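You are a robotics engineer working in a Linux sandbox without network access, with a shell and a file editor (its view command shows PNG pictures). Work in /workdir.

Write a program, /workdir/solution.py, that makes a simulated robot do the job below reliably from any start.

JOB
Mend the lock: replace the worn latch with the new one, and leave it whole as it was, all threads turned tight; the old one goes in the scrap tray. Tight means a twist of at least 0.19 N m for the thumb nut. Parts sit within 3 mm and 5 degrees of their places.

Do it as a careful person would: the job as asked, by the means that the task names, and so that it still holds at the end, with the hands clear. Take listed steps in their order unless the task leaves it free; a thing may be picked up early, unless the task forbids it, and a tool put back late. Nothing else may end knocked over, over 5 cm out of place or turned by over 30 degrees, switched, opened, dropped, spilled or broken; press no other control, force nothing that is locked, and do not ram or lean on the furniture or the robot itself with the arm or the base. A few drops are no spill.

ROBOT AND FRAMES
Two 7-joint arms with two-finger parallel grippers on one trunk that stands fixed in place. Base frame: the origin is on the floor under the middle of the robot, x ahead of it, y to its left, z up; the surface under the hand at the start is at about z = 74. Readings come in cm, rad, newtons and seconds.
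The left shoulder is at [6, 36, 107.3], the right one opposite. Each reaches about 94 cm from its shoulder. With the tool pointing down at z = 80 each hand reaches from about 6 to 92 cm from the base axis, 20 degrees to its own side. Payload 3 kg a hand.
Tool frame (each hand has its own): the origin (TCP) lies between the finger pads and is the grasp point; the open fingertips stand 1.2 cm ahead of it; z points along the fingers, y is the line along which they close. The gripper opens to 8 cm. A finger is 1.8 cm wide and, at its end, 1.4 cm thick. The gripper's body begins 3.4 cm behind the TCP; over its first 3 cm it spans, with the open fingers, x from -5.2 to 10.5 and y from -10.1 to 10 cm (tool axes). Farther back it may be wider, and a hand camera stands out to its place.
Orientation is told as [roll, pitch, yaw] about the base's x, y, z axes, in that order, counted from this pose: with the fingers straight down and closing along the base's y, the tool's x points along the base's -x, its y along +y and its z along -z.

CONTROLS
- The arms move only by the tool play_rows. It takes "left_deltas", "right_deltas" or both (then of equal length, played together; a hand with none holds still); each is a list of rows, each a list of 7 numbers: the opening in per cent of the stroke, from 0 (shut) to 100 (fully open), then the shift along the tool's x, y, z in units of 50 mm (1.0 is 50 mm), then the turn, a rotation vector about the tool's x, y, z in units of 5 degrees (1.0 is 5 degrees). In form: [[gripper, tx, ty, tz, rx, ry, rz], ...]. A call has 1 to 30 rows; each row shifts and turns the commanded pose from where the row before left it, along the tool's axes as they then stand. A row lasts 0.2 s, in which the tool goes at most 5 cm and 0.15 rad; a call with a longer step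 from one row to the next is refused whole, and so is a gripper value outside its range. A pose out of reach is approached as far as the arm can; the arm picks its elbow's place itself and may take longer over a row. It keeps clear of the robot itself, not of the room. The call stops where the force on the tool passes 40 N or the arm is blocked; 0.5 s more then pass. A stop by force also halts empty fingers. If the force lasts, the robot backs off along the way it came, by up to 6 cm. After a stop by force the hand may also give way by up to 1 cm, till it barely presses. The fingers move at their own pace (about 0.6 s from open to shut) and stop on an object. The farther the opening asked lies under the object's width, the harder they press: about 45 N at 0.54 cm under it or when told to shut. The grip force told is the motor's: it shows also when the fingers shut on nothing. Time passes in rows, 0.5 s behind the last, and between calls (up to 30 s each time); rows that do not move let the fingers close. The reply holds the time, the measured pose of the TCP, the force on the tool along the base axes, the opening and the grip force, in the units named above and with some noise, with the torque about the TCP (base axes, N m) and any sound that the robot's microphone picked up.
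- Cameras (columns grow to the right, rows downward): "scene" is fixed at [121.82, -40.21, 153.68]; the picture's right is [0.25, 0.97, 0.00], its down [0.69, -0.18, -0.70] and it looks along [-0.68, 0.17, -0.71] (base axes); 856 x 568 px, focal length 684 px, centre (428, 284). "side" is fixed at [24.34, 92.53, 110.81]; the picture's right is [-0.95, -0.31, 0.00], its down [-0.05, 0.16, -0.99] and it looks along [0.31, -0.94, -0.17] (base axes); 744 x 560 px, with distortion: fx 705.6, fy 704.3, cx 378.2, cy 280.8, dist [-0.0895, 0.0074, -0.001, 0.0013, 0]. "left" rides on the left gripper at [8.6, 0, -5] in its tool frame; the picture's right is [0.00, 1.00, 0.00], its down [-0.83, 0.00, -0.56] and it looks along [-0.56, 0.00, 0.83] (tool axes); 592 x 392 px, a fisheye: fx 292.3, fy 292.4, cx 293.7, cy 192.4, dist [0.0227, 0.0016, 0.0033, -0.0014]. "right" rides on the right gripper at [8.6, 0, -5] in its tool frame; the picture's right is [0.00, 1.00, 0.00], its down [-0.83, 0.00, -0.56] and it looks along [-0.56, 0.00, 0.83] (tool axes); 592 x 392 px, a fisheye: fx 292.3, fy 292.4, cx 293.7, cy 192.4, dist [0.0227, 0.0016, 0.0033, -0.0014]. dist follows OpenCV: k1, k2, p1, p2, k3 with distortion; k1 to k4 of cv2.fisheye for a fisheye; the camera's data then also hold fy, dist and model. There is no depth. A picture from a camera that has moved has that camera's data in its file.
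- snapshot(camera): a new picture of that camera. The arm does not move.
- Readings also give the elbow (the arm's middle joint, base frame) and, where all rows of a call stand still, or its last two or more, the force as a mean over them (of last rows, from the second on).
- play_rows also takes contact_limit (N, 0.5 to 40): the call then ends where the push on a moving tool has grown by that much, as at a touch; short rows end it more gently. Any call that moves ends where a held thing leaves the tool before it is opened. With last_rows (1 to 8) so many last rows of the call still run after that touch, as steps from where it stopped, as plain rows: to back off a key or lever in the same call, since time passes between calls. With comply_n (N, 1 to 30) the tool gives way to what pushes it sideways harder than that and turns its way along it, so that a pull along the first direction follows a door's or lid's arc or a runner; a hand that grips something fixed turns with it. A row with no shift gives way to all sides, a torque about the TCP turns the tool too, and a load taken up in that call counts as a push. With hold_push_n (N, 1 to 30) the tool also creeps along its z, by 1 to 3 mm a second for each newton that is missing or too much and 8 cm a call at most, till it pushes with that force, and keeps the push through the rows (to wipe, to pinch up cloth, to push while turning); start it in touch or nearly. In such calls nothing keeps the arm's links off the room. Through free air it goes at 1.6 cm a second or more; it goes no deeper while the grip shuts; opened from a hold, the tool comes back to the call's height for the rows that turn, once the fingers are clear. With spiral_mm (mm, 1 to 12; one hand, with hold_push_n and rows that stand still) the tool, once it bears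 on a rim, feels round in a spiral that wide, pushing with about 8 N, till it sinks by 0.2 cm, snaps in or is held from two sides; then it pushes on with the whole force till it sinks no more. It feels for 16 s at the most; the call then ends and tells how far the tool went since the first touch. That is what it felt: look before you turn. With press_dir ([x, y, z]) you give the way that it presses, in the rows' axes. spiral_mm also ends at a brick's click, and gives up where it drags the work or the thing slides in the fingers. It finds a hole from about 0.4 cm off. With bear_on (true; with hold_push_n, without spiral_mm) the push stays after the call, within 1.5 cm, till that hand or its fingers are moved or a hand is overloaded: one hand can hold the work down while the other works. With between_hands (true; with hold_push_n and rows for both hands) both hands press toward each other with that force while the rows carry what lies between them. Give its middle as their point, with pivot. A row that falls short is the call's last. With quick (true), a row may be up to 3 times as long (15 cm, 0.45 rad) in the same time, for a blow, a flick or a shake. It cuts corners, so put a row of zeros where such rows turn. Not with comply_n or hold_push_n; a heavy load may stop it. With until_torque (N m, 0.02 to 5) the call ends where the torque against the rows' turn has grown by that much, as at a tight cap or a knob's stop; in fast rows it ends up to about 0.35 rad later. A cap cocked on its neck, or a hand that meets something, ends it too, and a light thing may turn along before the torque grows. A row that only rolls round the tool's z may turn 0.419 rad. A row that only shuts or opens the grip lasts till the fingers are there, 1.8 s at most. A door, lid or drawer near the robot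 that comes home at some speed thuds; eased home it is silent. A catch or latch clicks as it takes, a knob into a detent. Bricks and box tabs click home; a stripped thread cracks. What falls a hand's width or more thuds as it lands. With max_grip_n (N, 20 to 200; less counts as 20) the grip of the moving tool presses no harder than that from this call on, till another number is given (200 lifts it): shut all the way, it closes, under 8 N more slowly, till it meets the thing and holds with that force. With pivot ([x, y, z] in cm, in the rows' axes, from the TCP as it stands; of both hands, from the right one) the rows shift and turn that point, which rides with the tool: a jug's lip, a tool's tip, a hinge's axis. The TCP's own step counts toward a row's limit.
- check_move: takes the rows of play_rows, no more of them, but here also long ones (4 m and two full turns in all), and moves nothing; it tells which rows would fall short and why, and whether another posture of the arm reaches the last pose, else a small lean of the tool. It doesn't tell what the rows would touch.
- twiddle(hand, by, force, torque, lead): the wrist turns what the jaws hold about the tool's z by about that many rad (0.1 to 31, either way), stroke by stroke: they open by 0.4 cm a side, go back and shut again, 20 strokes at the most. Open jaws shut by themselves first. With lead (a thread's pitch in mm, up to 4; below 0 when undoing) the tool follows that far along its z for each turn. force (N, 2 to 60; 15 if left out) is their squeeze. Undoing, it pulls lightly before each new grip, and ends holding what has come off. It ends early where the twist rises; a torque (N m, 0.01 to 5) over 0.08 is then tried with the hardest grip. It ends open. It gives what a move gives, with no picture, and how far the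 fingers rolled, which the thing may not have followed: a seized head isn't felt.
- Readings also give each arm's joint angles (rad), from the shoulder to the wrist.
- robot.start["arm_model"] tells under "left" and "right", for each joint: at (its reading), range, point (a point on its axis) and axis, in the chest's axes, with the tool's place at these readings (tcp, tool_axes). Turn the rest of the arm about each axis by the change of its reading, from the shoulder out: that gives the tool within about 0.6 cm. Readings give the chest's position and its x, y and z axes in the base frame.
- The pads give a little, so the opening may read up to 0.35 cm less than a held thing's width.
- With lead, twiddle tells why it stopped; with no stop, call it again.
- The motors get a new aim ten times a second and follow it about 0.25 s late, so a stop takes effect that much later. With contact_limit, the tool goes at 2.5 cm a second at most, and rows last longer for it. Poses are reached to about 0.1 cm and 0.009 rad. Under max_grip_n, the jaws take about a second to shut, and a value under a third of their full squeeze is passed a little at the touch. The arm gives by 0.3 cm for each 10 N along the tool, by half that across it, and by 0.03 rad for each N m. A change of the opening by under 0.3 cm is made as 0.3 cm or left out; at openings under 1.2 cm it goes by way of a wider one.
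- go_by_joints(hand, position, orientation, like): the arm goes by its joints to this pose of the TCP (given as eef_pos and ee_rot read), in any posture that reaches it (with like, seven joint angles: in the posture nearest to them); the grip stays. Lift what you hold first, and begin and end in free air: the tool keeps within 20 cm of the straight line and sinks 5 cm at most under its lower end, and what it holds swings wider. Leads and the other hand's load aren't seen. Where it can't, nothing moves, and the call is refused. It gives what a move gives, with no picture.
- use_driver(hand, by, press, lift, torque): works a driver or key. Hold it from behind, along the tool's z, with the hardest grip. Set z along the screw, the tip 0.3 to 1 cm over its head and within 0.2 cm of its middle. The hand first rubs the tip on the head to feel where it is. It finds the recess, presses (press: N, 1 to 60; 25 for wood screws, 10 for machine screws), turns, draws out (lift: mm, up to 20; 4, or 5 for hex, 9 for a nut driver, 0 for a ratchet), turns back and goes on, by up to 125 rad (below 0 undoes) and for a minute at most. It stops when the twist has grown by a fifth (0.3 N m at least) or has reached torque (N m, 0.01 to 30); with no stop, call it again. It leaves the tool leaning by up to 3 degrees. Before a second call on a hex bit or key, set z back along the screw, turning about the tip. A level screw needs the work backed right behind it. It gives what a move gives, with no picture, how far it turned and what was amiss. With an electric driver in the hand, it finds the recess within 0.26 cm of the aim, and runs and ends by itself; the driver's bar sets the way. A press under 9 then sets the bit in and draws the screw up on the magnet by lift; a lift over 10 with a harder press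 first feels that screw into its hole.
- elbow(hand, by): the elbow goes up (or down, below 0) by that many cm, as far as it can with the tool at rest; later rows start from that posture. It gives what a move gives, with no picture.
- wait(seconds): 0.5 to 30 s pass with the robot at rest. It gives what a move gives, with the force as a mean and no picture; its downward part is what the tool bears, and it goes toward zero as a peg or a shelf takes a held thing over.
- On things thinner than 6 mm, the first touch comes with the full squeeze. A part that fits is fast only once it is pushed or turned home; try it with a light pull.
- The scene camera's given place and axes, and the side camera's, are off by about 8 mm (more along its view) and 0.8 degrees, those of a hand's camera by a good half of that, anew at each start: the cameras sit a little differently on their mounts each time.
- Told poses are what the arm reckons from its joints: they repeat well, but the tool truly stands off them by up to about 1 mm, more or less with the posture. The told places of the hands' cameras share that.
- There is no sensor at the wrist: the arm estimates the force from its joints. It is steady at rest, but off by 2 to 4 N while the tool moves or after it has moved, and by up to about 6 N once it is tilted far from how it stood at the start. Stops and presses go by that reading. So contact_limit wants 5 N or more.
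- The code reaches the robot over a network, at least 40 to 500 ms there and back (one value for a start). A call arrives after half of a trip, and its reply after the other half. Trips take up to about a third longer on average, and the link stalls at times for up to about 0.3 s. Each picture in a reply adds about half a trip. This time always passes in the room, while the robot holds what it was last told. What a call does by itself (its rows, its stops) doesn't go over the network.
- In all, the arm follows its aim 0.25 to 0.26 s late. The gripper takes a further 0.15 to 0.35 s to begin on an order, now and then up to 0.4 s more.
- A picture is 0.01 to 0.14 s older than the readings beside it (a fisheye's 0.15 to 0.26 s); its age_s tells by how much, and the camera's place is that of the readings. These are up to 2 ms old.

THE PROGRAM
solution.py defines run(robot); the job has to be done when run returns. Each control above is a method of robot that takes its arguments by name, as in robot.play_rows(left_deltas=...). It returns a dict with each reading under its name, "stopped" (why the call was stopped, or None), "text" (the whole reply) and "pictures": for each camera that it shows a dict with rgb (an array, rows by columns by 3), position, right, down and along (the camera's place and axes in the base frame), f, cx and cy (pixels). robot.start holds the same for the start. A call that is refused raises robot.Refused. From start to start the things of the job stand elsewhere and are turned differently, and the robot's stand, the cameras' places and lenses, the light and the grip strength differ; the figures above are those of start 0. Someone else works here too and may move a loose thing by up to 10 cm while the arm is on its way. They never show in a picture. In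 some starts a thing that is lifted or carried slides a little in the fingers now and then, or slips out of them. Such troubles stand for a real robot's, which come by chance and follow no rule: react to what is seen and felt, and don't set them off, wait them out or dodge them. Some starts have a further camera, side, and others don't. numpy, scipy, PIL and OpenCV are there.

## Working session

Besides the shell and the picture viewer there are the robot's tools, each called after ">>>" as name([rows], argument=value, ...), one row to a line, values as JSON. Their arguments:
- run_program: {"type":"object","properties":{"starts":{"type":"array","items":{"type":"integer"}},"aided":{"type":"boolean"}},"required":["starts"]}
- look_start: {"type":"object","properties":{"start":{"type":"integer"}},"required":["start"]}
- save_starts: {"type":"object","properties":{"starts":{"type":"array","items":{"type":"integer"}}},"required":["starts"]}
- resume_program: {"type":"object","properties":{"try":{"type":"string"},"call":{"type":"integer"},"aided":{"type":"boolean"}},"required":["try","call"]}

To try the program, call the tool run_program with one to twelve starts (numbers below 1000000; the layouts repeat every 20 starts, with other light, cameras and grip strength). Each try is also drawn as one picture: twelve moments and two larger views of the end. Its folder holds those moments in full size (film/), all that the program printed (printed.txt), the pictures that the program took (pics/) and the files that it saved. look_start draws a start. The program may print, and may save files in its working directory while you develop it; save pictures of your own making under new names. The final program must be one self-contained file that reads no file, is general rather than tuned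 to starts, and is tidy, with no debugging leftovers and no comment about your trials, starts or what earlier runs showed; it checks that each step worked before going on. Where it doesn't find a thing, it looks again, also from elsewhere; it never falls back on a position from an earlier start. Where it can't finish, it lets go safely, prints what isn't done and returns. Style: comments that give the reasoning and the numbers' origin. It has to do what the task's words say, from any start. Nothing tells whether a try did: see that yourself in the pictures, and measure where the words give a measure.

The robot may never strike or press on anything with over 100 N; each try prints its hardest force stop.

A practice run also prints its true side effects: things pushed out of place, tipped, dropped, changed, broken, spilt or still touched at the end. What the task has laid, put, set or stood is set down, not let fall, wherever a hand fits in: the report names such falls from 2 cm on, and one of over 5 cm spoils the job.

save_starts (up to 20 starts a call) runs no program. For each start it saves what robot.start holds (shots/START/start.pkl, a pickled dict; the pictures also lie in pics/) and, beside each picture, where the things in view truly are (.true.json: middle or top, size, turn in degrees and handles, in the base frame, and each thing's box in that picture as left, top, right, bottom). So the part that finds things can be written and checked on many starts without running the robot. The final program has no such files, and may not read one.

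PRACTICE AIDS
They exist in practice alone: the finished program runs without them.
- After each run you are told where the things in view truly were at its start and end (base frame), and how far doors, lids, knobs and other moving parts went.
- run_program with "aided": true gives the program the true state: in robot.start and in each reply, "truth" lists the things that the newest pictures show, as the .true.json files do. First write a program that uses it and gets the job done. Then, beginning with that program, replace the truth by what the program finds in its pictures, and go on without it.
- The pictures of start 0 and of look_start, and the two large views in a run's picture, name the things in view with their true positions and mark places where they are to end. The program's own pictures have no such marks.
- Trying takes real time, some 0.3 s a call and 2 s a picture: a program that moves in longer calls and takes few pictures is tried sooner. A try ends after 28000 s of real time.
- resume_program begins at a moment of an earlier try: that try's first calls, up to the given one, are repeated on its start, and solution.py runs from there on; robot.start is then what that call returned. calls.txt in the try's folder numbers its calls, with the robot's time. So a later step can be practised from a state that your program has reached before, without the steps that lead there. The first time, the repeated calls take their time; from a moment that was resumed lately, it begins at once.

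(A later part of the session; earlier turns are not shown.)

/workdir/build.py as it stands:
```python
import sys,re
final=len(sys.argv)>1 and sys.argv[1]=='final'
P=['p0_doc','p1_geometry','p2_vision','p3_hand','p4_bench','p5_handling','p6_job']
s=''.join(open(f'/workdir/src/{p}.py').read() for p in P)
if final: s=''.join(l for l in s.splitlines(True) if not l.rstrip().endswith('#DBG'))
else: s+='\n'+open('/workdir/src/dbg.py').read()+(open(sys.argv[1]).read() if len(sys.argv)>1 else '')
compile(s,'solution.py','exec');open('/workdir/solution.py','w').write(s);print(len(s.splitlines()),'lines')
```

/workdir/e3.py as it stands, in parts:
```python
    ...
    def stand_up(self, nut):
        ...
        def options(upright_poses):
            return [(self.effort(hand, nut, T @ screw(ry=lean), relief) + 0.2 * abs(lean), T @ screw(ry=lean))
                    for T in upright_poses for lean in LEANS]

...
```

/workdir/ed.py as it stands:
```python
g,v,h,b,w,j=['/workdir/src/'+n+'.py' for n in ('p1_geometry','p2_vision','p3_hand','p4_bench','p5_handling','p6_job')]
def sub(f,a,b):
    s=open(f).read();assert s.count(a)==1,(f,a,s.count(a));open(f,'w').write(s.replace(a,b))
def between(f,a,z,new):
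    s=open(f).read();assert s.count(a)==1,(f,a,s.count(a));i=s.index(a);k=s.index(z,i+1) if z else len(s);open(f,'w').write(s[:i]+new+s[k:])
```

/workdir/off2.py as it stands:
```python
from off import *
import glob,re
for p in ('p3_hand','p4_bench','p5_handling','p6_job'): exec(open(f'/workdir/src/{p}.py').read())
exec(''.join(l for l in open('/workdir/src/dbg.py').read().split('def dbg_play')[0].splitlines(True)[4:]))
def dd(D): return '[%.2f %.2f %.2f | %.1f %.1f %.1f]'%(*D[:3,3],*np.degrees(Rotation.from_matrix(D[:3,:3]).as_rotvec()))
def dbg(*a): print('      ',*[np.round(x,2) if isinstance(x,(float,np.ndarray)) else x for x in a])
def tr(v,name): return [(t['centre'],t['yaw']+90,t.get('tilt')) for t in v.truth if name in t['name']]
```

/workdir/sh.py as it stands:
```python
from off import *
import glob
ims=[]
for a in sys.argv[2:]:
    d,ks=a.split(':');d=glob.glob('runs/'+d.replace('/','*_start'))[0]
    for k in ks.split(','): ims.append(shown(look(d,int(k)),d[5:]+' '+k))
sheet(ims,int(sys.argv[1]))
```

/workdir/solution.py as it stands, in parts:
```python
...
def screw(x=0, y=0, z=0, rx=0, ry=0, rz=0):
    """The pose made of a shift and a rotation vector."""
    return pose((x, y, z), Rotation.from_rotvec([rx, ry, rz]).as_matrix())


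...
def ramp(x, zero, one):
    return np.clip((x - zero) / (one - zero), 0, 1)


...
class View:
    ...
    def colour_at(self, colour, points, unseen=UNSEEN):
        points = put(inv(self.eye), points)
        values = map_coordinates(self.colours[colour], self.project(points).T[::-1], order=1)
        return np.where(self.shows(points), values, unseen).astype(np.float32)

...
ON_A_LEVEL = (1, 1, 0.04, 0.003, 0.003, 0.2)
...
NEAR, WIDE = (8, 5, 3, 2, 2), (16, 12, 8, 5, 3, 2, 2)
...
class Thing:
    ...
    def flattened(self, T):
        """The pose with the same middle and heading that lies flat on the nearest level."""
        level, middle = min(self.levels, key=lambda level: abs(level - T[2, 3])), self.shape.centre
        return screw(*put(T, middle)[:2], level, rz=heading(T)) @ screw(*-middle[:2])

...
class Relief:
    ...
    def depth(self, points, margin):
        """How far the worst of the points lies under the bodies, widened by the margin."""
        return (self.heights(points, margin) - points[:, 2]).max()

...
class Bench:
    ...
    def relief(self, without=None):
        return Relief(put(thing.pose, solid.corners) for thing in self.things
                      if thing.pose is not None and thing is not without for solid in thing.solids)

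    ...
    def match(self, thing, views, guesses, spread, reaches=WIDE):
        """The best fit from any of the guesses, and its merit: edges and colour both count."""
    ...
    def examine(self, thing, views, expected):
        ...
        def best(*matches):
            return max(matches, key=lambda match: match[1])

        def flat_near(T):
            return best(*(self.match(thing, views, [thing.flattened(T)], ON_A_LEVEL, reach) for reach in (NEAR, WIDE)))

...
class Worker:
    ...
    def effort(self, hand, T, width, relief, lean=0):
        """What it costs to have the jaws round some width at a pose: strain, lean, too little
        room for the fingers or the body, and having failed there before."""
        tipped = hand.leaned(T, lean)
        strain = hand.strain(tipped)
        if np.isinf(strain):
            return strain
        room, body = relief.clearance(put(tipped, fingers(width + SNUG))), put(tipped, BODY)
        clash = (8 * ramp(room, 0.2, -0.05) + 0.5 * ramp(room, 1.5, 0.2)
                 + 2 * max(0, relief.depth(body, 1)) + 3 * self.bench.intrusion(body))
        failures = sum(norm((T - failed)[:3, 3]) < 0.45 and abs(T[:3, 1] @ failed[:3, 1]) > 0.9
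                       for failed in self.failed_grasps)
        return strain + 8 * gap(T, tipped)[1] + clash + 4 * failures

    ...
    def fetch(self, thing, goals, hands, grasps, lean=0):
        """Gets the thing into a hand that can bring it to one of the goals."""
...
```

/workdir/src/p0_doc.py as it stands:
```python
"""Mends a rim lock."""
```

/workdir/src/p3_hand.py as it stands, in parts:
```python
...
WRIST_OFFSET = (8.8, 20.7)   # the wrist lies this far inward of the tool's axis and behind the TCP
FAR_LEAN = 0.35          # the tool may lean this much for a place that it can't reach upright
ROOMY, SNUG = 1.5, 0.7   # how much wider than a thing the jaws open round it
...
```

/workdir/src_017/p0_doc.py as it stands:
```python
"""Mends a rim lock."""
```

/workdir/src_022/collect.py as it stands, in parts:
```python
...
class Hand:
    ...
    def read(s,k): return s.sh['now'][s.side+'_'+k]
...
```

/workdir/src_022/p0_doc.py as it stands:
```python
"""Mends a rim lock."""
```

```bash
cd /workdir && python3 - <<'EOF'
from ed import *
sub(h,"FAR_LEAN = 0.35          #","FAR_LEAN = 0.5           #")
sub(w,"+ 2 * max(0, relief.depth(body, 1)) +","+ 8 * ramp(relief.depth(body, 1), -0.1, 0.4) +")
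open('src/p0_doc.py','w').write('''"""Mends a rim lock: thumb nuts and cover off, worn latch into the scrap tray, new latch in,
cover and nuts on again.

Seeing.  Only the hand cameras are used. Each part has a model of prisms. A colour pattern
finds it roughly, and fitting the model's edges to the pictures gives its pose to about 1 mm.
The lock, which stands fixed, also serves to calibrate the cameras' mounts.

Moving.  The right hand does the fine work. The left helps where a part lies beyond its reach,
and parts pass between them by way of the table. Every approach to a part ends by touch.

Checking.  Each step begins by finding its part anew, wherever it lies, and ends only once its
result has been seen or felt. So a part that has been moved or has slipped out of the fingers
simply leads to another round of the same step.
"""
''')
EOF
python3 t12.py | grep plan | tail -3; python3 build.py final; awk 'length>120{print FILENAME":"FNR": "length}' solution.py; python3 - <<'EOF'
import ast,re
s=open('/workdir/solution.py').read();t=ast.parse(s)
names=set()
for n in ast.walk(t):
    if isinstance(n,(ast.FunctionDef,ast.ClassDef)):names.add(n.name)
    if isinstance(n,ast.Name) and isinstance(n.ctx,ast.Store):names.add(n.id)
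    if isinstance(n,ast.Attribute) and isinstance(n.ctx,ast.Store):names.add(n.attr)
    if isinstance(n,ast.alias):names.add(n.asname or n.name)
print([n for n in names if len(re.findall(r'\b'+n+r'\b',s))<2])
for f in ast.walk(t):
    if isinstance(f,ast.FunctionDef):
        st={n.id for n in ast.walk(f) if isinstance(n,ast.Name) and isinstance(n.ctx,ast.Store)}|{a.arg for a in f.args.args}
        ld={n.id for n in ast.walk(f) if isinstance(n,ast.Name) and isinstance(n.ctx,ast.Load)}
        if st-ld-{'_','self'}:print(f.name,st-ld-{'_','self'})
EOF
```

```text
       plan worn latch (81.65 0.50 74.00 y0.0 t0.0) cost 10.1 right [0.00 -4.40 1.99 | -5.7 -14.2 89.5] stop (71.00 8.00 74.00 y-45.0 t0.0)
       plan worn latch (81.65 0.50 74.00 y85.9 t0.0) cost 9.87 right [-0.00 2.60 2.27 | -12.9 3.3 89.6] stop (71.00 8.00 74.00 y90.0 t0.0)
       plan worn latch (86.00 3.00 74.00 y143.2 t0.0) cost 12.65 right [0.00 2.60 2.61 | -29.2 -8.9 -88.1] stop (71.00 8.00 74.00 y90.0 t0.0)
1663 lines
solution.py:1148: 121
solution.py:1358: 124
[]
girth {'grasp'}
```

```bash
cd /workdir && python3 - <<'EOF'
from ed import *
sub(b,'''            return best(*(self.match(thing, views, [thing.flattened(T)], ON_A_LEVEL, reach) for reach in (NEAR, WIDE)))''','''            return best(*(self.match(thing, views, [thing.flattened(T)], ON_A_LEVEL, reach) for reach in (NEAR, WIDE)))''')
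EOF
sed -n '1148p;1358p' solution.py; awk 'length>118{print FILENAME":"FNR": "$0}' solution.py
```

```text
            return [(0.6 * rank / len(grasps) + 8 * gap(grasp, grasps[rank])[1] + 0.5 * (hand is self.left), hand, grasp)
            return [(self.effort(hand, T @ screw(ry=lean), NUT_WIDTH, relief) + 0.2 * abs(lean) + 0.5 * (hand is self.left),
solution.py:399:         return np.maximum(self.colour_at(colour, points), (colour == "brass") * self.colour_at("bright", points)).mean()
solution.py:913:             return best(*(self.match(thing, views, [thing.flattened(T)], ON_A_LEVEL, reach) for reach in (NEAR, WIDE)))
solution.py:1148:             return [(0.6 * rank / len(grasps) + 8 * gap(grasp, grasps[rank])[1] + 0.5 * (hand is self.left), hand, grasp)
solution.py:1358:             return [(self.effort(hand, T @ screw(ry=lean), NUT_WIDTH, relief) + 0.2 * abs(lean) + 0.5 * (hand is self.left),
solution.py:1548:         self.fetch(worn, [bench.tray.pose @ place for place in places], [self.right, self.left], worn.grasps, FAR_LEAN)
```

```bash
cd /workdir && python3 - <<'EOF'
from ed import *
sub(w," + 0.5 * (hand is self.left), hand, grasp)",", hand, grasp)")
sub(w,"clash + 4 * failures","clash + 4 * failures + 0.25 * (hand is self.left)")
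sub(w,'''room for the fingers or the body, and having failed there before."""''','''room for the fingers or the body, having failed there before, and a change of hands."""''')
sub(j,''' + 0.2 * abs(lean) + 0.5 * (hand is self.left),
                     T @ screw(ry=lean)) for T in''',''' + 0.2 * abs(lean), T @ screw(ry=lean))
                    for T in''')
sub(v,'''        return np.maximum(self.colour_at(colour, points), (colour == "brass") * self.colour_at("bright", points)).mean()
''','''        glare = self.colour_at("bright", points) if colour == "brass" else 0
        return np.maximum(self.colour_at(colour, points), glare).mean()
''')
sub(b,'''            return best(*(self.match(thing, views, [thing.flattened(T)], ON_A_LEVEL, reach) for reach in (NEAR, WIDE)))''','''            flat = thing.flattened(T)
            return best(*(self.match(thing, views, [flat], ON_A_LEVEL, reaches) for reaches in (NEAR, WIDE)))''')
sub(j,'''        self.fetch(worn, [bench.tray.pose @ place for place in places], [self.right, self.left], worn.grasps, FAR_LEAN)''','''        goals = [bench.tray.pose @ place for place in places]
        self.fetch(worn, goals, [self.right, self.left], worn.grasps, FAR_LEAN)''')
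EOF
python3 t12.py | grep plan | head -4; python3 build.py final; cp solution.py final_a.py
```

```text
       plan worn latch (61.20 -11.80 76.20 y0.0 t0.0) cost 1.01 left [0.00 -1.40 1.45 | 0.0 0.0 -90.0] stop None
       plan worn latch (61.20 -11.80 76.20 y0.0 t0.0) cost 8.47 right [0.00 -1.40 1.45 | 0.0 0.0 90.0] stop (68.00 5.00 74.00 y-90.0 t0.0)
       plan worn latch (61.20 -11.80 76.20 y0.0 t0.0) cost 1.01 left [0.00 -1.40 1.45 | 0.0 0.0 -90.0] stop None
       plan worn latch (61.20 -11.80 76.20 y0.0 t0.0) cost 1.69 right [0.00 -1.40 1.45 | 0.0 0.0 90.0] stop None
1666 lines
```

>>> run_program(starts=[100,101,102,103,104,105,106,107,108,109])

```text
start 100: the program ran to its end; ended at 504 s after 316 calls; force stops 0; side effects: none; picture: runs/024_start100/film.png
truly, at the start (base frame, cm): new latch middle [52.2, -5.3, 74.8], turned 44.0 degrees; lock cover middle [64.0, -21.0, 79.0], turned -90.0 degrees; thumb nut middle [63.6, -17.6, 79.2], turned -90.0 degrees; thumb nut middle [60.2, -27.0, 79.2], turned -90.0 degrees; worn latch middle [66.2, -17.8, 77.0], turned -90.0 degrees; lock scrap top [86.0, -8.7, 74.4], turned -100.0 degrees; cover rest middle [67.0, -45.5, 74.6], turned -90.0 degrees; leaflet middle [88.0, -41.2, 87.3], turned -95.0 degrees
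truly, at the end (base frame, cm): new latch middle [52.2, -5.3, 74.8], turned 44.0 degrees; lock cover middle [64.0, -21.0, 79.0], turned -90.0 degrees; thumb nut middle [63.6, -17.6, 79.2], turned -90.0 degrees; thumb nut middle [60.2, -27.0, 79.2], turned -87.0 degrees; worn latch middle [66.2, -17.8, 77.0], turned -90.0 degrees; lock scrap top [86.0, -8.7, 74.4], turned -100.0 degrees; cover rest middle [67.0, -45.5, 74.6], turned -90.0 degrees
Trouble: the thumb nut catches on something.
Trouble: the thumb nut catches on something.
Trouble: the thumb nut catches on something.
Trouble: the thumb nut catches on something.
Trouble: the thumb nut catches on something.
Trouble: the thumb nut catches on something.
Trouble: the thumb nut catches on something.
Trouble: the thumb nut catches on something.
Trouble: the thumb nut catches on something.
Trouble: the thumb nut catches on something.
Trouble: the thumb nut catches on something.
Trouble: the thumb nut catches on something.
Trouble: the thumb nut catches on something.
Trouble: the thumb nut catches on something.
Stopped: too many attempts failed. Not done: take the first thumb nut off; take the second thumb nut off; take the cover off; put the worn latch in the scrap tray; fit the new latch; put the cover on; screw the first thumb nut on; screw the second thumb nut on.

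start 101: the program ran to its end; ended at 1108 s after 637 calls; force stops 0; side effects: none; picture: runs/024_start101/film.png
truly, at the start (base frame, cm): new latch middle [45.8, 6.9, 74.8], turned 163.0 degrees; lock cover middle [59.0, -11.0, 79.0], turned -90.0 degrees; thumb nut middle [58.6, -7.6, 79.2], turned -90.0 degrees; thumb nut middle [55.2, -17.0, 79.2], turned -90.0 degrees; worn latch middle [61.2, -7.8, 77.0], turned -90.0 degrees; lock scrap top [70.8, 11.3, 74.4], turned -102.0 degrees; scrap tray middle [70.8, 11.3, 75.5], turned -102.0 degrees; cover rest middle [62.0, -35.5, 74.6], turned -90.0 degrees; leaflet middle [90.9, -25.2, 87.3], turned -106.0 degrees
truly, at the end (base frame, cm): new latch middle [61.2, -7.9, 77.0], turned -90.0 degrees; lock cover middle [59.0, -11.0, 79.0], turned -90.0 degrees; thumb nut middle [58.6, -7.6, 79.2], turned 49.0 degrees; thumb nut middle [55.2, -17.0, 79.2], turned 35.0 degrees; worn latch middle [70.7, 11.1, 75.2], turned -102.0 degrees; lock scrap top [70.9, 11.3, 74.4], turned -102.0 degrees; oat flaker middle [56.0, -87.3, 101.8], turned 0.0 degrees; cover rest middle [62.0, -35.5, 74.6], turned -90.0 degrees
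Trouble: the new latch does not go into its place.
The lock is mended.

start 102: the program ran to its end; ended at 1018 s after 596 calls; force stops 1, the hardest at 40 N; side effects: none; picture: runs/024_start102/film.png
truly, at the start (base frame, cm): new latch middle [45.7, 7.1, 74.8], turned -6.0 degrees; lock cover middle [59.0, -11.0, 79.0], turned -90.0 degrees; thumb nut middle [58.6, -7.6, 79.2], turned -90.0 degrees; thumb nut middle [55.2, -17.0, 79.2], turned -90.0 degrees; worn latch middle [61.2, -7.8, 77.0], turned -90.0 degrees; lock scrap top [72.6, 15.9, 74.4], turned -78.0 degrees; scrap tray middle [72.6, 15.9, 75.5], turned -78.0 degrees; cover rest middle [62.0, -35.5, 74.6], turned -90.0 degrees
truly, at the end (base frame, cm): new latch middle [61.2, -7.9, 77.0], turned -90.0 degrees; lock cover middle [59.0, -11.1, 79.0], turned -90.0 degrees; thumb nut middle [58.6, -7.6, 79.2], turned -30.0 degrees; thumb nut middle [55.2, -17.0, 79.2], turned 37.0 degrees; worn latch middle [72.7, 15.8, 75.2], turned -91.0 degrees; lock scrap top [72.6, 15.9, 74.4], turned -78.0 degrees; oat flaker middle [56.0, -87.3, 101.8], turned 0.0 degrees; cover rest middle [62.0, -35.5, 74.6], turned -90.0 degrees
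Trouble: the new latch gave the fingers no hold.
The lock is mended.

start 103: the program ran to its end; ended at 976 s after 571 calls; force stops 0; side effects: none; picture: runs/024_start103/film.png
truly, at the start (base frame, cm): new latch middle [56.9, 18.5, 74.8], turned 91.0 degrees; lock cover middle [64.0, -6.0, 79.0], turned -90.0 degrees; thumb nut middle [63.6, -2.6, 79.2], turned -90.0 degrees; thumb nut middle [60.2, -12.0, 79.2], turned -90.0 degrees; worn latch middle [66.2, -2.8, 77.0], turned -90.0 degrees; lock scrap top [86.4, 13.3, 74.4], turned -88.0 degrees; cover rest middle [67.0, -30.5, 74.6], turned -90.0 degrees; leaflet middle [93.5, -25.6, 87.3], turned -84.0 degrees
truly, at the end (base frame, cm): new latch middle [66.2, -2.8, 77.0], turned -90.0 degrees; lock cover middle [64.1, -6.0, 79.0], turned -90.0 degrees; thumb nut middle [63.6, -2.6, 79.2], turned 37.0 degrees; thumb nut middle [60.2, -12.0, 79.2], turned 34.0 degrees; worn latch middle [86.0, 13.9, 75.2], turned 90.0 degrees; lock scrap top [86.4, 13.3, 74.4], turned -88.0 degrees; oat flaker middle [61.0, -82.2, 101.8], turned 0.0 degrees
truly, parts that move: red mailer tuck flap turns from 90 (shut) to 0 (open) degrees: -0 at the start, -0 to -0 on the way, -0 at the end
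The lock is mended.

start 104: the program ran to its end; ended at 1102 s after 589 calls; force stops 1, the hardest at 40 N; side effects: none; picture: runs/024_start104/film.png
truly, at the start (base frame, cm): new latch middle [42.8, 9.9, 74.8], turned 157.0 degrees; lock cover middle [59.0, -11.0, 79.0], turned -90.0 degrees; thumb nut middle [58.6, -7.6, 79.2], turned -90.0 degrees; thumb nut middle [55.2, -17.0, 79.2], turned -90.0 degrees; worn latch middle [61.2, -7.8, 77.0], turned -90.0 degrees; lock scrap top [70.0, 12.3, 74.4], turned -65.0 degrees; cover rest middle [62.0, -35.5, 74.6], turned -90.0 degrees; leaflet middle [90.3, -24.2, 87.3], turned -77.0 degrees; scrap tray middle [70.0, 12.3, 75.5], turned -65.0 degrees
truly, at the end (base frame, cm): new latch middle [61.2, -7.8, 77.0], turned -90.0 degrees; lock cover middle [59.0, -11.1, 79.0], turned -90.0 degrees; thumb nut middle [58.6, -7.6, 79.2], turned 75.0 degrees; thumb nut middle [55.2, -17.0, 79.2], turned -1.0 degrees; worn latch middle [69.9, 12.4, 75.2], turned -80.0 degrees; lock scrap top [70.0, 12.3, 74.4], turned -65.0 degrees; oat flaker middle [56.0, -87.3, 101.8], turned 0.0 degrees; cover rest middle [62.0, -35.5, 74.6], turned -90.0 degrees
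Trouble: the thumb nut slipped out of the fingers.
Trouble: the thumb nut gave the fingers no hold.
The lock is mended.

start 105: the program ran to its end; ended at 1000 s after 537 calls; force stops 0; side effects: none; picture: runs/024_start105/film.png
truly, at the start (base frame, cm): new latch middle [45.6, -11.2, 74.8], turned -109.0 degrees; lock cover middle [64.0, -16.0, 79.0], turned -90.0 degrees; thumb nut middle [63.6, -12.6, 79.2], turned -90.0 degrees; thumb nut middle [60.2, -22.0, 79.2], turned -90.0 degrees; worn latch middle [66.2, -12.8, 77.0], turned -90.0 degrees; lock scrap top [73.0, 4.0, 74.4], turned -8.0 degrees; cover rest middle [67.0, -40.5, 74.6], turned -90.0 degrees; scrap tray middle [73.0, 4.0, 75.5], turned -8.0 degrees; leaflet middle [89.9, -29.4, 87.3], turned -87.0 degrees
truly, at the end (base frame, cm): new latch middle [66.2, -12.8, 77.0], turned -90.0 degrees; lock cover middle [64.1, -16.0, 79.0], turned -90.0 degrees; thumb nut middle [63.6, -12.6, 79.2], turned 38.0 degrees; thumb nut middle [60.2, -22.0, 79.2], turned 43.0 degrees; worn latch middle [72.0, 3.3, 75.2], turned 172.0 degrees; lock scrap top [73.0, 4.0, 74.4], turned -8.0 degrees; cover rest middle [67.0, -40.5, 74.6], turned -90.0 degrees
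Trouble: the thumb nut is no longer where it was.
The lock is mended.

start 106: the program ran to its end; ended at 930 s after 554 calls; force stops 0; side effects: none; picture: runs/024_start106/film.png
truly, at the start (base frame, cm): new latch middle [47.8, -4.6, 74.8], turned -69.0 degrees; lock cover middle [64.0, -11.0, 79.0], turned -90.0 degrees; thumb nut middle [63.6, -7.6, 79.2], turned -90.0 degrees; thumb nut middle [60.2, -17.0, 79.2], turned -90.0 degrees; worn latch middle [66.2, -7.8, 77.0], turned -90.0 degrees; lock scrap top [65.2, 17.0, 74.4], turned 0.0 degrees; scrap tray middle [65.2, 17.0, 75.5], turned 0.0 degrees; cover rest middle [67.0, -35.5, 74.6], turned -90.0 degrees
truly, at the end (base frame, cm): new latch middle [66.2, -7.8, 77.0], turned -90.0 degrees; lock cover middle [64.0, -11.1, 79.0], turned -90.0 degrees; thumb nut middle [63.6, -7.6, 79.2], turned 118.0 degrees; thumb nut middle [60.2, -17.0, 79.2], turned 26.0 degrees; worn latch middle [65.2, 16.9, 75.2], turned 0.0 degrees; lock scrap top [65.2, 17.0, 74.4], turned 0.0 degrees; oat flaker middle [61.0, -87.3, 101.8], turned 0.0 degrees; cover rest middle [67.0, -35.5, 74.6], turned -90.0 degrees
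Trouble: the thumb nut slipped out of the fingers.
The lock is mended.

start 107: the program ran to its end; ended at 990 s after 528 calls; force stops 0; side effects: none; picture: runs/024_start107/film.png
truly, at the start (base frame, cm): new latch middle [47.1, -1.2, 74.8], turned -21.0 degrees; lock cover middle [64.0, -16.0, 79.0], turned -90.0 degrees; thumb nut middle [63.6, -12.6, 79.2], turned -90.0 degrees; thumb nut middle [60.2, -22.0, 79.2], turned -90.0 degrees; worn latch middle [66.2, -12.8, 77.0], turned -90.0 degrees; lock scrap top [67.1, 9.5, 74.4], turned -107.0 degrees; scrap tray middle [67.1, 9.5, 75.5], turned -107.0 degrees; cover rest middle [67.0, -40.5, 74.6], turned -90.0 degrees
truly, at the end (base frame, cm): new latch middle [66.2, -12.9, 77.0], turned -90.0 degrees; lock cover middle [64.1, -16.0, 79.0], turned -90.0 degrees; thumb nut middle [63.6, -12.6, 79.2], turned 35.0 degrees; thumb nut middle [60.2, -22.0, 79.2], turned 39.0 degrees; worn latch middle [67.1, 9.5, 75.2], turned -106.0 degrees; lock scrap top [67.1, 9.5, 74.4], turned -107.0 degrees; cover rest middle [67.0, -40.5, 74.6], turned -90.0 degrees; oat flaker middle [61.0, -92.3, 101.8], turned 0.0 degrees
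The lock is mended.

start 108: the program ran to its end; ended at 1159 s after 686 calls; force stops 1, the hardest at 40 N; side effects: none; picture: runs/024_start108/film.png
truly, at the start (base frame, cm): new latch middle [48.1, 10.9, 74.8], turned 102.0 degrees; lock cover middle [59.0, -11.0, 79.0], turned -90.0 degrees; thumb nut middle [58.6, -7.6, 79.2], turned -90.0 degrees; thumb nut middle [55.2, -17.0, 79.2], turned -90.0 degrees; worn latch middle [61.2, -7.8, 77.0], turned -90.0 degrees; lock scrap top [61.0, 16.4, 74.4], turned -81.0 degrees; cover rest middle [62.0, -35.5, 74.6], turned -90.0 degrees; leaflet middle [91.0, -25.7, 87.3], turned -87.0 degrees; scrap tray middle [61.0, 16.4, 75.5], turned -81.0 degrees
truly, at the end (base frame, cm): new latch middle [61.2, -7.8, 77.0], turned -90.0 degrees; lock cover middle [59.1, -11.0, 79.0], turned -90.0 degrees; thumb nut middle [58.6, -7.6, 79.2], turned 42.0 degrees; thumb nut middle [55.2, -17.0, 79.2], turned -154.0 degrees; worn latch middle [61.8, 16.4, 75.2], turned -110.0 degrees; lock scrap top [61.0, 16.4, 74.4], turned -81.0 degrees; oat flaker middle [56.0, -87.2, 101.8], turned 0.0 degrees; cover rest middle [62.0, -35.5, 74.6], turned -90.0 degrees
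Trouble: the thumb nut slipped out of the fingers.
Trouble: the thumb nut slipped out of the fingers.
Trouble: the new latch slipped out of the fingers.
Trouble: the thumb nut slipped out of the fingers.
The lock is mended.

start 109: the program ran to its end; ended at 914 s after 528 calls; force stops 0; side effects: none; picture: runs/024_start109/film.png
truly, at the start (base frame, cm): new latch middle [52.4, -0.3, 74.8], turned 76.0 degrees; lock cover middle [64.0, -16.0, 79.0], turned -90.0 degrees; thumb nut middle [63.6, -12.6, 79.2], turned -90.0 degrees; thumb nut middle [60.2, -22.0, 79.2], turned -90.0 degrees; worn latch middle [66.2, -12.8, 77.0], turned -90.0 degrees; lock scrap top [67.5, 10.8, 74.4], turned 98.0 degrees; scrap tray middle [67.5, 10.8, 75.5], turned 98.0 degrees; cover rest middle [67.0, -40.5, 74.6], turned -90.0 degrees
truly, at the end (base frame, cm): new latch middle [66.2, -12.8, 77.0], turned -90.0 degrees; lock cover middle [64.1, -16.1, 79.0], turned -90.0 degrees; thumb nut middle [63.6, -12.6, 79.2], turned 42.0 degrees; thumb nut middle [60.2, -22.0, 79.2], turned 40.0 degrees; worn latch middle [67.4, 9.8, 75.2], turned -96.0 degrees; lock scrap top [67.5, 10.8, 74.4], turned 98.0 degrees; cover rest middle [67.0, -40.5, 74.6], turned -90.0 degrees
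Trouble: the new latch slipped out of the fingers.
The lock is mended.
```

```bash
cd /workdir && python3 build.py; ls runs/024_start100 runs/024_start100/pics | head -30
```

```text
1713 lines
runs/024_start100:
calls.txt
film
film.png
pics
printed.txt
solution.py

runs/024_start100/pics:
000_left.json
000_left.png
000_right.json
000_right.png
000_scene.json
000_scene.png
000_side.json
000_side.png
003_left.json
003_left.png
006_left.json
006_left.png
010_right.json
010_right.png
012_right.json
012_right.png
015_right.json
015_right.png
017_right.json
017_right.png
020_right.json
```

>>> run_program(starts=[100,101,102,104,105,108,109], aided=true)

```text
start 100: the program ran to its end; ended at 505 s after 321 calls; force stops 0; side effects: none; picture: runs/025_start100/film.png
truly, at the start (base frame, cm): new latch middle [52.2, -5.3, 74.8], turned 44.0 degrees; lock cover middle [64.0, -21.0, 79.0], turned -90.0 degrees; thumb nut middle [63.6, -17.6, 79.2], turned -90.0 degrees; thumb nut middle [60.2, -27.0, 79.2], turned -90.0 degrees; worn latch middle [66.2, -17.8, 77.0], turned -90.0 degrees; lock scrap top [86.0, -8.7, 74.4], turned -100.0 degrees; cover rest middle [67.0, -45.5, 74.6], turned -90.0 degrees; leaflet middle [88.0, -41.2, 87.3], turned -95.0 degrees
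truly, at the end (base frame, cm): new latch middle [52.2, -5.3, 74.8], turned 44.0 degrees; lock cover middle [64.0, -21.0, 79.0], turned -90.0 degrees; thumb nut middle [63.6, -17.6, 79.2], turned -90.0 degrees; thumb nut middle [60.2, -27.0, 79.2], turned -93.0 degrees; worn latch middle [66.2, -17.8, 77.0], turned -90.0 degrees; lock scrap top [86.0, -8.7, 74.4], turned -100.0 degrees; cover rest middle [67.0, -45.5, 74.6], turned -90.0 degrees
Trouble: the thumb nut catches on something.
Trouble: the thumb nut catches on something.
Trouble: the thumb nut catches on something.
Trouble: the thumb nut catches on something.
Trouble: the thumb nut catches on something.
Trouble: the thumb nut catches on something.
Trouble: the thumb nut catches on something.
Trouble: the thumb nut catches on something.
Trouble: the thumb nut catches on something.
Trouble: the thumb nut catches on something.
Trouble: the thumb nut catches on something.
Trouble: the thumb nut catches on something.
Trouble: the thumb nut catches on something.
Trouble: the thumb nut catches on something.
Stopped: too many attempts failed. Not done: take the first thumb nut off; take the second thumb nut off; take the cover off; put the worn latch in the scrap tray; fit the new latch; put the cover on; screw the first thumb nut on; screw the second thumb nut on.

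start 101: the program ran to its end; ended at 1017 s after 563 calls; force stops 0; side effects: none; picture: runs/025_start101/film.png
truly, at the start (base frame, cm): new latch middle [45.8, 6.9, 74.8], turned 163.0 degrees; lock cover middle [59.0, -11.0, 79.0], turned -90.0 degrees; thumb nut middle [58.6, -7.6, 79.2], turned -90.0 degrees; thumb nut middle [55.2, -17.0, 79.2], turned -90.0 degrees; worn latch middle [61.2, -7.8, 77.0], turned -90.0 degrees; lock scrap top [70.8, 11.3, 74.4], turned -102.0 degrees; scrap tray middle [70.8, 11.3, 75.5], turned -102.0 degrees; cover rest middle [62.0, -35.5, 74.6], turned -90.0 degrees; leaflet middle [90.9, -25.2, 87.3], turned -106.0 degrees
truly, at the end (base frame, cm): new latch middle [61.2, -7.9, 77.0], turned -90.0 degrees; lock cover middle [59.1, -11.1, 79.0], turned -90.0 degrees; thumb nut middle [58.6, -7.6, 79.2], turned 41.0 degrees; thumb nut middle [55.2, -17.0, 79.2], turned 36.0 degrees; worn latch middle [70.7, 11.2, 75.2], turned -88.0 degrees; lock scrap top [70.8, 11.3, 74.4], turned -102.0 degrees; oat flaker middle [56.0, -87.3, 101.8], turned 0.0 degrees; cover rest middle [62.0, -35.5, 74.6], turned -90.0 degrees
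The lock is mended.

start 102: the program ran to its end; ended at 936 s after 539 calls; force stops 0; side effects: none; picture: runs/025_start102/film.png
truly, at the start (base frame, cm): new latch middle [45.7, 7.1, 74.8], turned -6.0 degrees; lock cover middle [59.0, -11.0, 79.0], turned -90.0 degrees; thumb nut middle [58.6, -7.6, 79.2], turned -90.0 degrees; thumb nut middle [55.2, -17.0, 79.2], turned -90.0 degrees; worn latch middle [61.2, -7.8, 77.0], turned -90.0 degrees; lock scrap top [72.6, 15.9, 74.4], turned -78.0 degrees; scrap tray middle [72.6, 15.9, 75.5], turned -78.0 degrees; cover rest middle [62.0, -35.5, 74.6], turned -90.0 degrees
truly, at the end (base frame, cm): new latch middle [61.2, -7.9, 77.0], turned -90.0 degrees; lock cover middle [59.0, -11.0, 79.0], turned -90.0 degrees; thumb nut middle [58.6, -7.6, 79.2], turned 59.0 degrees; thumb nut middle [55.2, -17.0, 79.2], turned 41.0 degrees; worn latch middle [72.8, 15.8, 75.2], turned -92.0 degrees; lock scrap top [72.6, 15.9, 74.4], turned -78.0 degrees; oat flaker middle [56.0, -87.3, 101.8], turned 0.0 degrees; cover rest middle [62.0, -35.5, 74.6], turned -90.0 degrees
The lock is mended.

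start 104: the program ran to its end; ended at 1244 s after 629 calls; force stops 0; side effects: none; picture: runs/025_start104/film.png
truly, at the start (base frame, cm): new latch middle [42.8, 9.9, 74.8], turned 157.0 degrees; lock cover middle [59.0, -11.0, 79.0], turned -90.0 degrees; thumb nut middle [58.6, -7.6, 79.2], turned -90.0 degrees; thumb nut middle [55.2, -17.0, 79.2], turned -90.0 degrees; worn latch middle [61.2, -7.8, 77.0], turned -90.0 degrees; lock scrap top [70.0, 12.3, 74.4], turned -65.0 degrees; cover rest middle [62.0, -35.5, 74.6], turned -90.0 degrees; leaflet middle [90.3, -24.2, 87.3], turned -77.0 degrees; scrap tray middle [70.0, 12.3, 75.5], turned -65.0 degrees
truly, at the end (base frame, cm): new latch middle [61.2, -7.8, 77.0], turned -90.0 degrees; lock cover middle [59.0, -11.0, 79.0], turned -90.0 degrees; thumb nut middle [58.6, -7.6, 79.2], turned 42.0 degrees; thumb nut middle [55.2, -17.0, 79.2], turned 34.0 degrees; worn latch middle [70.6, 12.8, 75.1], turned -92.0 degrees; lock scrap top [70.3, 12.5, 74.4], turned -63.0 degrees; oat flaker middle [56.0, -87.3, 101.8], turned 0.0 degrees; cover rest middle [62.0, -35.5, 74.6], turned -90.0 degrees
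Trouble: the worn latch slipped out of the fingers.
Trouble: the worn latch gave the fingers no hold.
Trouble: the worn latch slipped out of the fingers.
The lock is mended.

start 105: the program ran to its end; ended at 983 s after 519 calls; force stops 0; side effects: none; picture: runs/025_start105/film.png
truly, at the start (base frame, cm): new latch middle [45.6, -11.2, 74.8], turned -109.0 degrees; lock cover middle [64.0, -16.0, 79.0], turned -90.0 degrees; thumb nut middle [63.6, -12.6, 79.2], turned -90.0 degrees; thumb nut middle [60.2, -22.0, 79.2], turned -90.0 degrees; worn latch middle [66.2, -12.8, 77.0], turned -90.0 degrees; lock scrap top [73.0, 4.0, 74.4], turned -8.0 degrees; cover rest middle [67.0, -40.5, 74.6], turned -90.0 degrees; scrap tray middle [73.0, 4.0, 75.5], turned -8.0 degrees; leaflet middle [89.9, -29.4, 87.3], turned -87.0 degrees
truly, at the end (base frame, cm): new latch middle [66.2, -12.8, 77.0], turned -90.0 degrees; lock cover middle [64.0, -16.0, 79.0], turned -90.0 degrees; thumb nut middle [63.6, -12.6, 79.2], turned 41.0 degrees; thumb nut middle [60.2, -22.0, 79.2], turned 39.0 degrees; worn latch middle [72.1, 3.4, 75.2], turned 172.0 degrees; lock scrap top [73.0, 4.0, 74.4], turned -8.0 degrees; cover rest middle [67.0, -40.5, 74.6], turned -90.0 degrees
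The lock is mended.

start 108: the program ran to its end; ended at 939 s after 552 calls; force stops 0; side effects: none; picture: runs/025_start108/film.png
truly, at the start (base frame, cm): new latch middle [48.1, 10.9, 74.8], turned 102.0 degrees; lock cover middle [59.0, -11.0, 79.0], turned -90.0 degrees; thumb nut middle [58.6, -7.6, 79.2], turned -90.0 degrees; thumb nut middle [55.2, -17.0, 79.2], turned -90.0 degrees; worn latch middle [61.2, -7.8, 77.0], turned -90.0 degrees; lock scrap top [61.0, 16.4, 74.4], turned -81.0 degrees; cover rest middle [62.0, -35.5, 74.6], turned -90.0 degrees; leaflet middle [91.0, -25.7, 87.3], turned -87.0 degrees; scrap tray middle [61.0, 16.4, 75.5], turned -81.0 degrees
truly, at the end (base frame, cm): new latch middle [61.2, -7.8, 77.0], turned -90.0 degrees; lock cover middle [59.1, -11.0, 79.0], turned -90.0 degrees; thumb nut middle [58.6, -7.6, 79.2], turned 115.0 degrees; thumb nut middle [55.2, -17.0, 79.2], turned 42.0 degrees; worn latch middle [61.9, 15.5, 75.2], turned -110.0 degrees; lock scrap top [61.0, 16.4, 74.4], turned -81.0 degrees; oat flaker middle [56.0, -87.2, 101.8], turned 0.0 degrees; cover rest middle [62.0, -35.5, 74.6], turned -90.0 degrees
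Trouble: the thumb nut slipped out of the fingers.
The lock is mended.

start 109: the program ran to its end; ended at 920 s after 534 calls; force stops 0; side effects: none; picture: runs/025_start109/film.png
truly, at the start (base frame, cm): new latch middle [52.4, -0.3, 74.8], turned 76.0 degrees; lock cover middle [64.0, -16.0, 79.0], turned -90.0 degrees; thumb nut middle [63.6, -12.6, 79.2], turned -90.0 degrees; thumb nut middle [60.2, -22.0, 79.2], turned -90.0 degrees; worn latch middle [66.2, -12.8, 77.0], turned -90.0 degrees; lock scrap top [67.5, 10.8, 74.4], turned 98.0 degrees; scrap tray middle [67.5, 10.8, 75.5], turned 98.0 degrees; cover rest middle [67.0, -40.5, 74.6], turned -90.0 degrees
truly, at the end (base frame, cm): new latch middle [66.2, -12.9, 77.0], turned -90.0 degrees; lock cover middle [64.1, -16.0, 79.0], turned -90.0 degrees; thumb nut middle [63.6, -12.6, 79.2], turned 38.0 degrees; thumb nut middle [60.2, -22.0, 79.2], turned 40.0 degrees; worn latch middle [67.0, 9.8, 75.2], turned -82.0 degrees; lock scrap top [67.5, 10.8, 74.4], turned 98.0 degrees; cover rest middle [67.0, -40.5, 74.6], turned -90.0 degrees; oat flaker middle [61.0, -92.3, 101.8], turned 0.0 degrees
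The lock is mended.
```

```bash
cd /workdir && sed -n 20,50p runs/025_start100/log.txt | cut -c1-200; python3 sh.py 3 025/100:4,5,6,7,9,10
```

```text
  38.9   #18 LOOK 7 new l[52.2, -5.3, 74.8] y134.0 t0 lock [64.0, -21.0, 79.0] y0.0 t0 thumb[63.6, -17.6, 79.2] y0.0 t0 thumb[60.2, -27.0, 79.2] y0.0 t0 worn [66.2, -17.8, 77.0] y0.0 t0 scrap[86.0, -8
  45.1   #19 r 26  [54.66, -23.27, 103.98] [-0.002, 0.004, 0.253] F [1.2, 1.5, 0.4] tz -0.08 w 8.0 0.1 el 139.43 j 0.696 -0.068  
  45.1   #20 LOOK 8 new l[52.2, -5.3, 74.8] y134.0 t0 lock [64.0, -21.0, 79.0] y0.0 t0 thumb[63.6, -17.6, 79.2] y0.0 t0 thumb[60.2, -27.0, 79.2] y0.0 t0 worn [66.2, -17.8, 77.0] y0.0 t0 cover[67.0, -4
  45.1 calibrated right (64.01 -21.01 73.99 y-179.9 t0.0) [0.62, 0.62, 0.62, 0.62, 0.62, 0.62, 0.62] [-0.57 0.26 -1.13 | -0.1 0.1 -0.1]
  45.1 STEP take the first thumb nut off
  53.2   #21 r 10  [64.03, -24.16, 90.18] [-0.002, 0.002, -0.406] F [-0.8, -0.3, -0.6] tz 0.12 w 8.0 0.0 el 133.31 j 0.576 0.829  
  53.2   #22 LOOK 9 new l[52.2, -5.3, 74.8] y134.0 t0 lock [64.0, -21.0, 79.0] y0.0 t0 thumb[63.6, -17.6, 79.2] y0.0 t0 thumb[60.2, -27.0, 79.2] y0.0 t0 worn [66.2, -17.8, 77.0] y0.0 t0 cover[67.0, -4
  57.0   #23 r 14  [64.13, -24.76, 90.22] [0.0, -0.006, 0.895] F [0.8, 0.7, -0.6] tz 0.05 w 8.0 0.0 el 132.4 j 0.794 -0.38  
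  57.0   #24 LOOK 10 new l[52.2, -5.3, 74.8] y134.0 t0 lock [64.0, -21.0, 79.0] y0.0 t0 thumb[63.6, -17.6, 79.2] y0.0 t0 thumb[60.2, -27.0, 79.2] y0.0 t0 worn [66.2, -17.8, 77.0] y0.0 t0 cover[67.0, -
  57.0    expected thumb nut (64.20 -23.79 77.62 y-180.0 t5.7) 0.443
  57.0    searched thumb nut (60.17 -26.98 78.37 y0.7 t1.5) 0.875
  57.0    flat (60.22 -27.00 78.31 y0.9 t0.0) 0.859
  65.5   #25 r 14  [59.77, -26.76, 90.16] [0.002, -0.004, -0.431] F [0.8, 0.3, 0.4] tz 0.07 w 8.0 0.0 el 135.58 j 0.607 0.789  
  65.5   #26 LOOK 11 new l[52.2, -5.3, 74.8] y134.0 t0 lock [64.0, -21.0, 79.0] y0.0 t0 thumb[63.6, -17.6, 79.2] y0.0 t0 thumb[60.2, -27.0, 79.2] y0.0 t0 worn [66.2, -17.8, 77.0] y0.0 t0 cover[67.0, -
  69.3   #27 r 14  [59.87, -27.35, 90.19] [0.0, 0.004, 0.864] F [1.4, 1.0, -0.5] tz 0.0 w 8.0 0.1 el 134.9 j 0.822 -0.424  
  69.3   #28 LOOK 12 new l[52.2, -5.3, 74.8] y134.0 t0 lock [64.0, -21.0, 79.0] y0.0 t0 thumb[63.6, -17.6, 79.2] y0.0 t0 thumb[60.2, -27.0, 79.2] y0.0 t0 worn [66.2, -17.8, 77.0] y0.0 t0 cover[67.0, -
  69.3    expected thumb nut (60.22 -26.98 78.30 y0.9 t0.0) 0.852
  69.3    flat (60.22 -26.98 78.30 y0.8 t0.0) 0.852
  69.3 stand up (60.22 -26.98 78.30 y0.8 t0.0) 0.0 (50.00 -19.00 74.00 y41.9 t0.0) (np.float64(-0.3469594547736383), array([0., 0.])) (np.float64(0.368772322264475), array([0., 0.]))
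  71.8   #29 r 1  [59.87, -27.35, 90.19] [0.0, 0.004, 0.864] F [1.4, 1.1, -0.4] tz 0.0 w 8.0 0.1 el 134.9 j 0.822 -0.424  
  75.2   #30 r 13  [60.23, -26.99, 87.04] [-0.002, 0.002, -0.347] F [1.3, 0.9, -0.5] tz 0.1 w 8.0 0.0 el 134.09 j 0.562 0.747  
  75.2   #31 LOOK 13 new l[52.2, -5.3, 74.8] y134.0 t0 lock [64.0, -21.0, 79.0] y0.0 t0 thumb[63.6, -17.6, 79.2] y0.0 t0 thumb[60.2, -27.0, 79.2] y0.0 t0 worn [66.2, -17.8, 77.0] y0.0 t0 cover[67.0, -
  75.2    recognise thumb nut (60.26 -26.98 78.31 y0.8 t0.0) 0.828
  77.0   #32 r 1  [60.23, -26.99, 87.04] [-0.002, 0.002, -0.347] F [1.2, 0.9, -0.4] tz 0.09 w 4.0 0.0 el 134.09 j 0.562 0.747  
  78.3   #33 r 3  [60.3, -27.01, 82.55] [0.005, 0.0, -0.347] F [0.1, 0.7, -1.0] tz 0.13 w 4.0 0.2 el 131.98 j 0.49 0.801  
  81.6   #34 r 13 {'contact_limit': 6} [60.27, -26.98, 80.06] [-0.003, 0.003, -0.347] F [1.6, 0.4, 1.1] tz 0.0 w 4.0 0.1 el 130.61 j 0.461 0.845  
  82.4   #35 r 1  [60.26, -26.98, 80.07] [0.002, -0.009, -0.349] F [0.6, 0.0, 0.4] tz 0.04 w 4.0 0.1 el 130.71 j 0.456 0.853  
  83.3   #36 r 1  [60.29, -26.97, 80.08] [-0.003, 0.004, -0.347] F [1.0, 0.0, 2.0] tz 0.01 w 4.0 0.2 el 130.59 j 0.461 0.843  
  84.5   #37 r 1  [60.26, -27.03, 80.07] [-0.003, 0.004, -0.347] F [-0.7, -2.6, 4.1] tz -0.05 w 2.49 38.9 el 130.59 j 0.461 0.845  
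  85.9   #38 r 8 {'contact_limit': 20} [60.23, -27.02, 80.18] [-0.003, 0.003, -0.344] F [-2.0, -0.6, 3.6] tz 0.1 w 2.46 39.0 el 130.72 j 0.461 0.838 STOP stopped in row 4 (right hand): the force on th
  87.5   #39 r 1  [60.24, -27.02, 80.07] [-0.003, 0.003, -0.346] F [0.3, 1.8, 0.9] tz 0.05 w 3.16 0.1 el 130.58 j 0.459 0.84  
```

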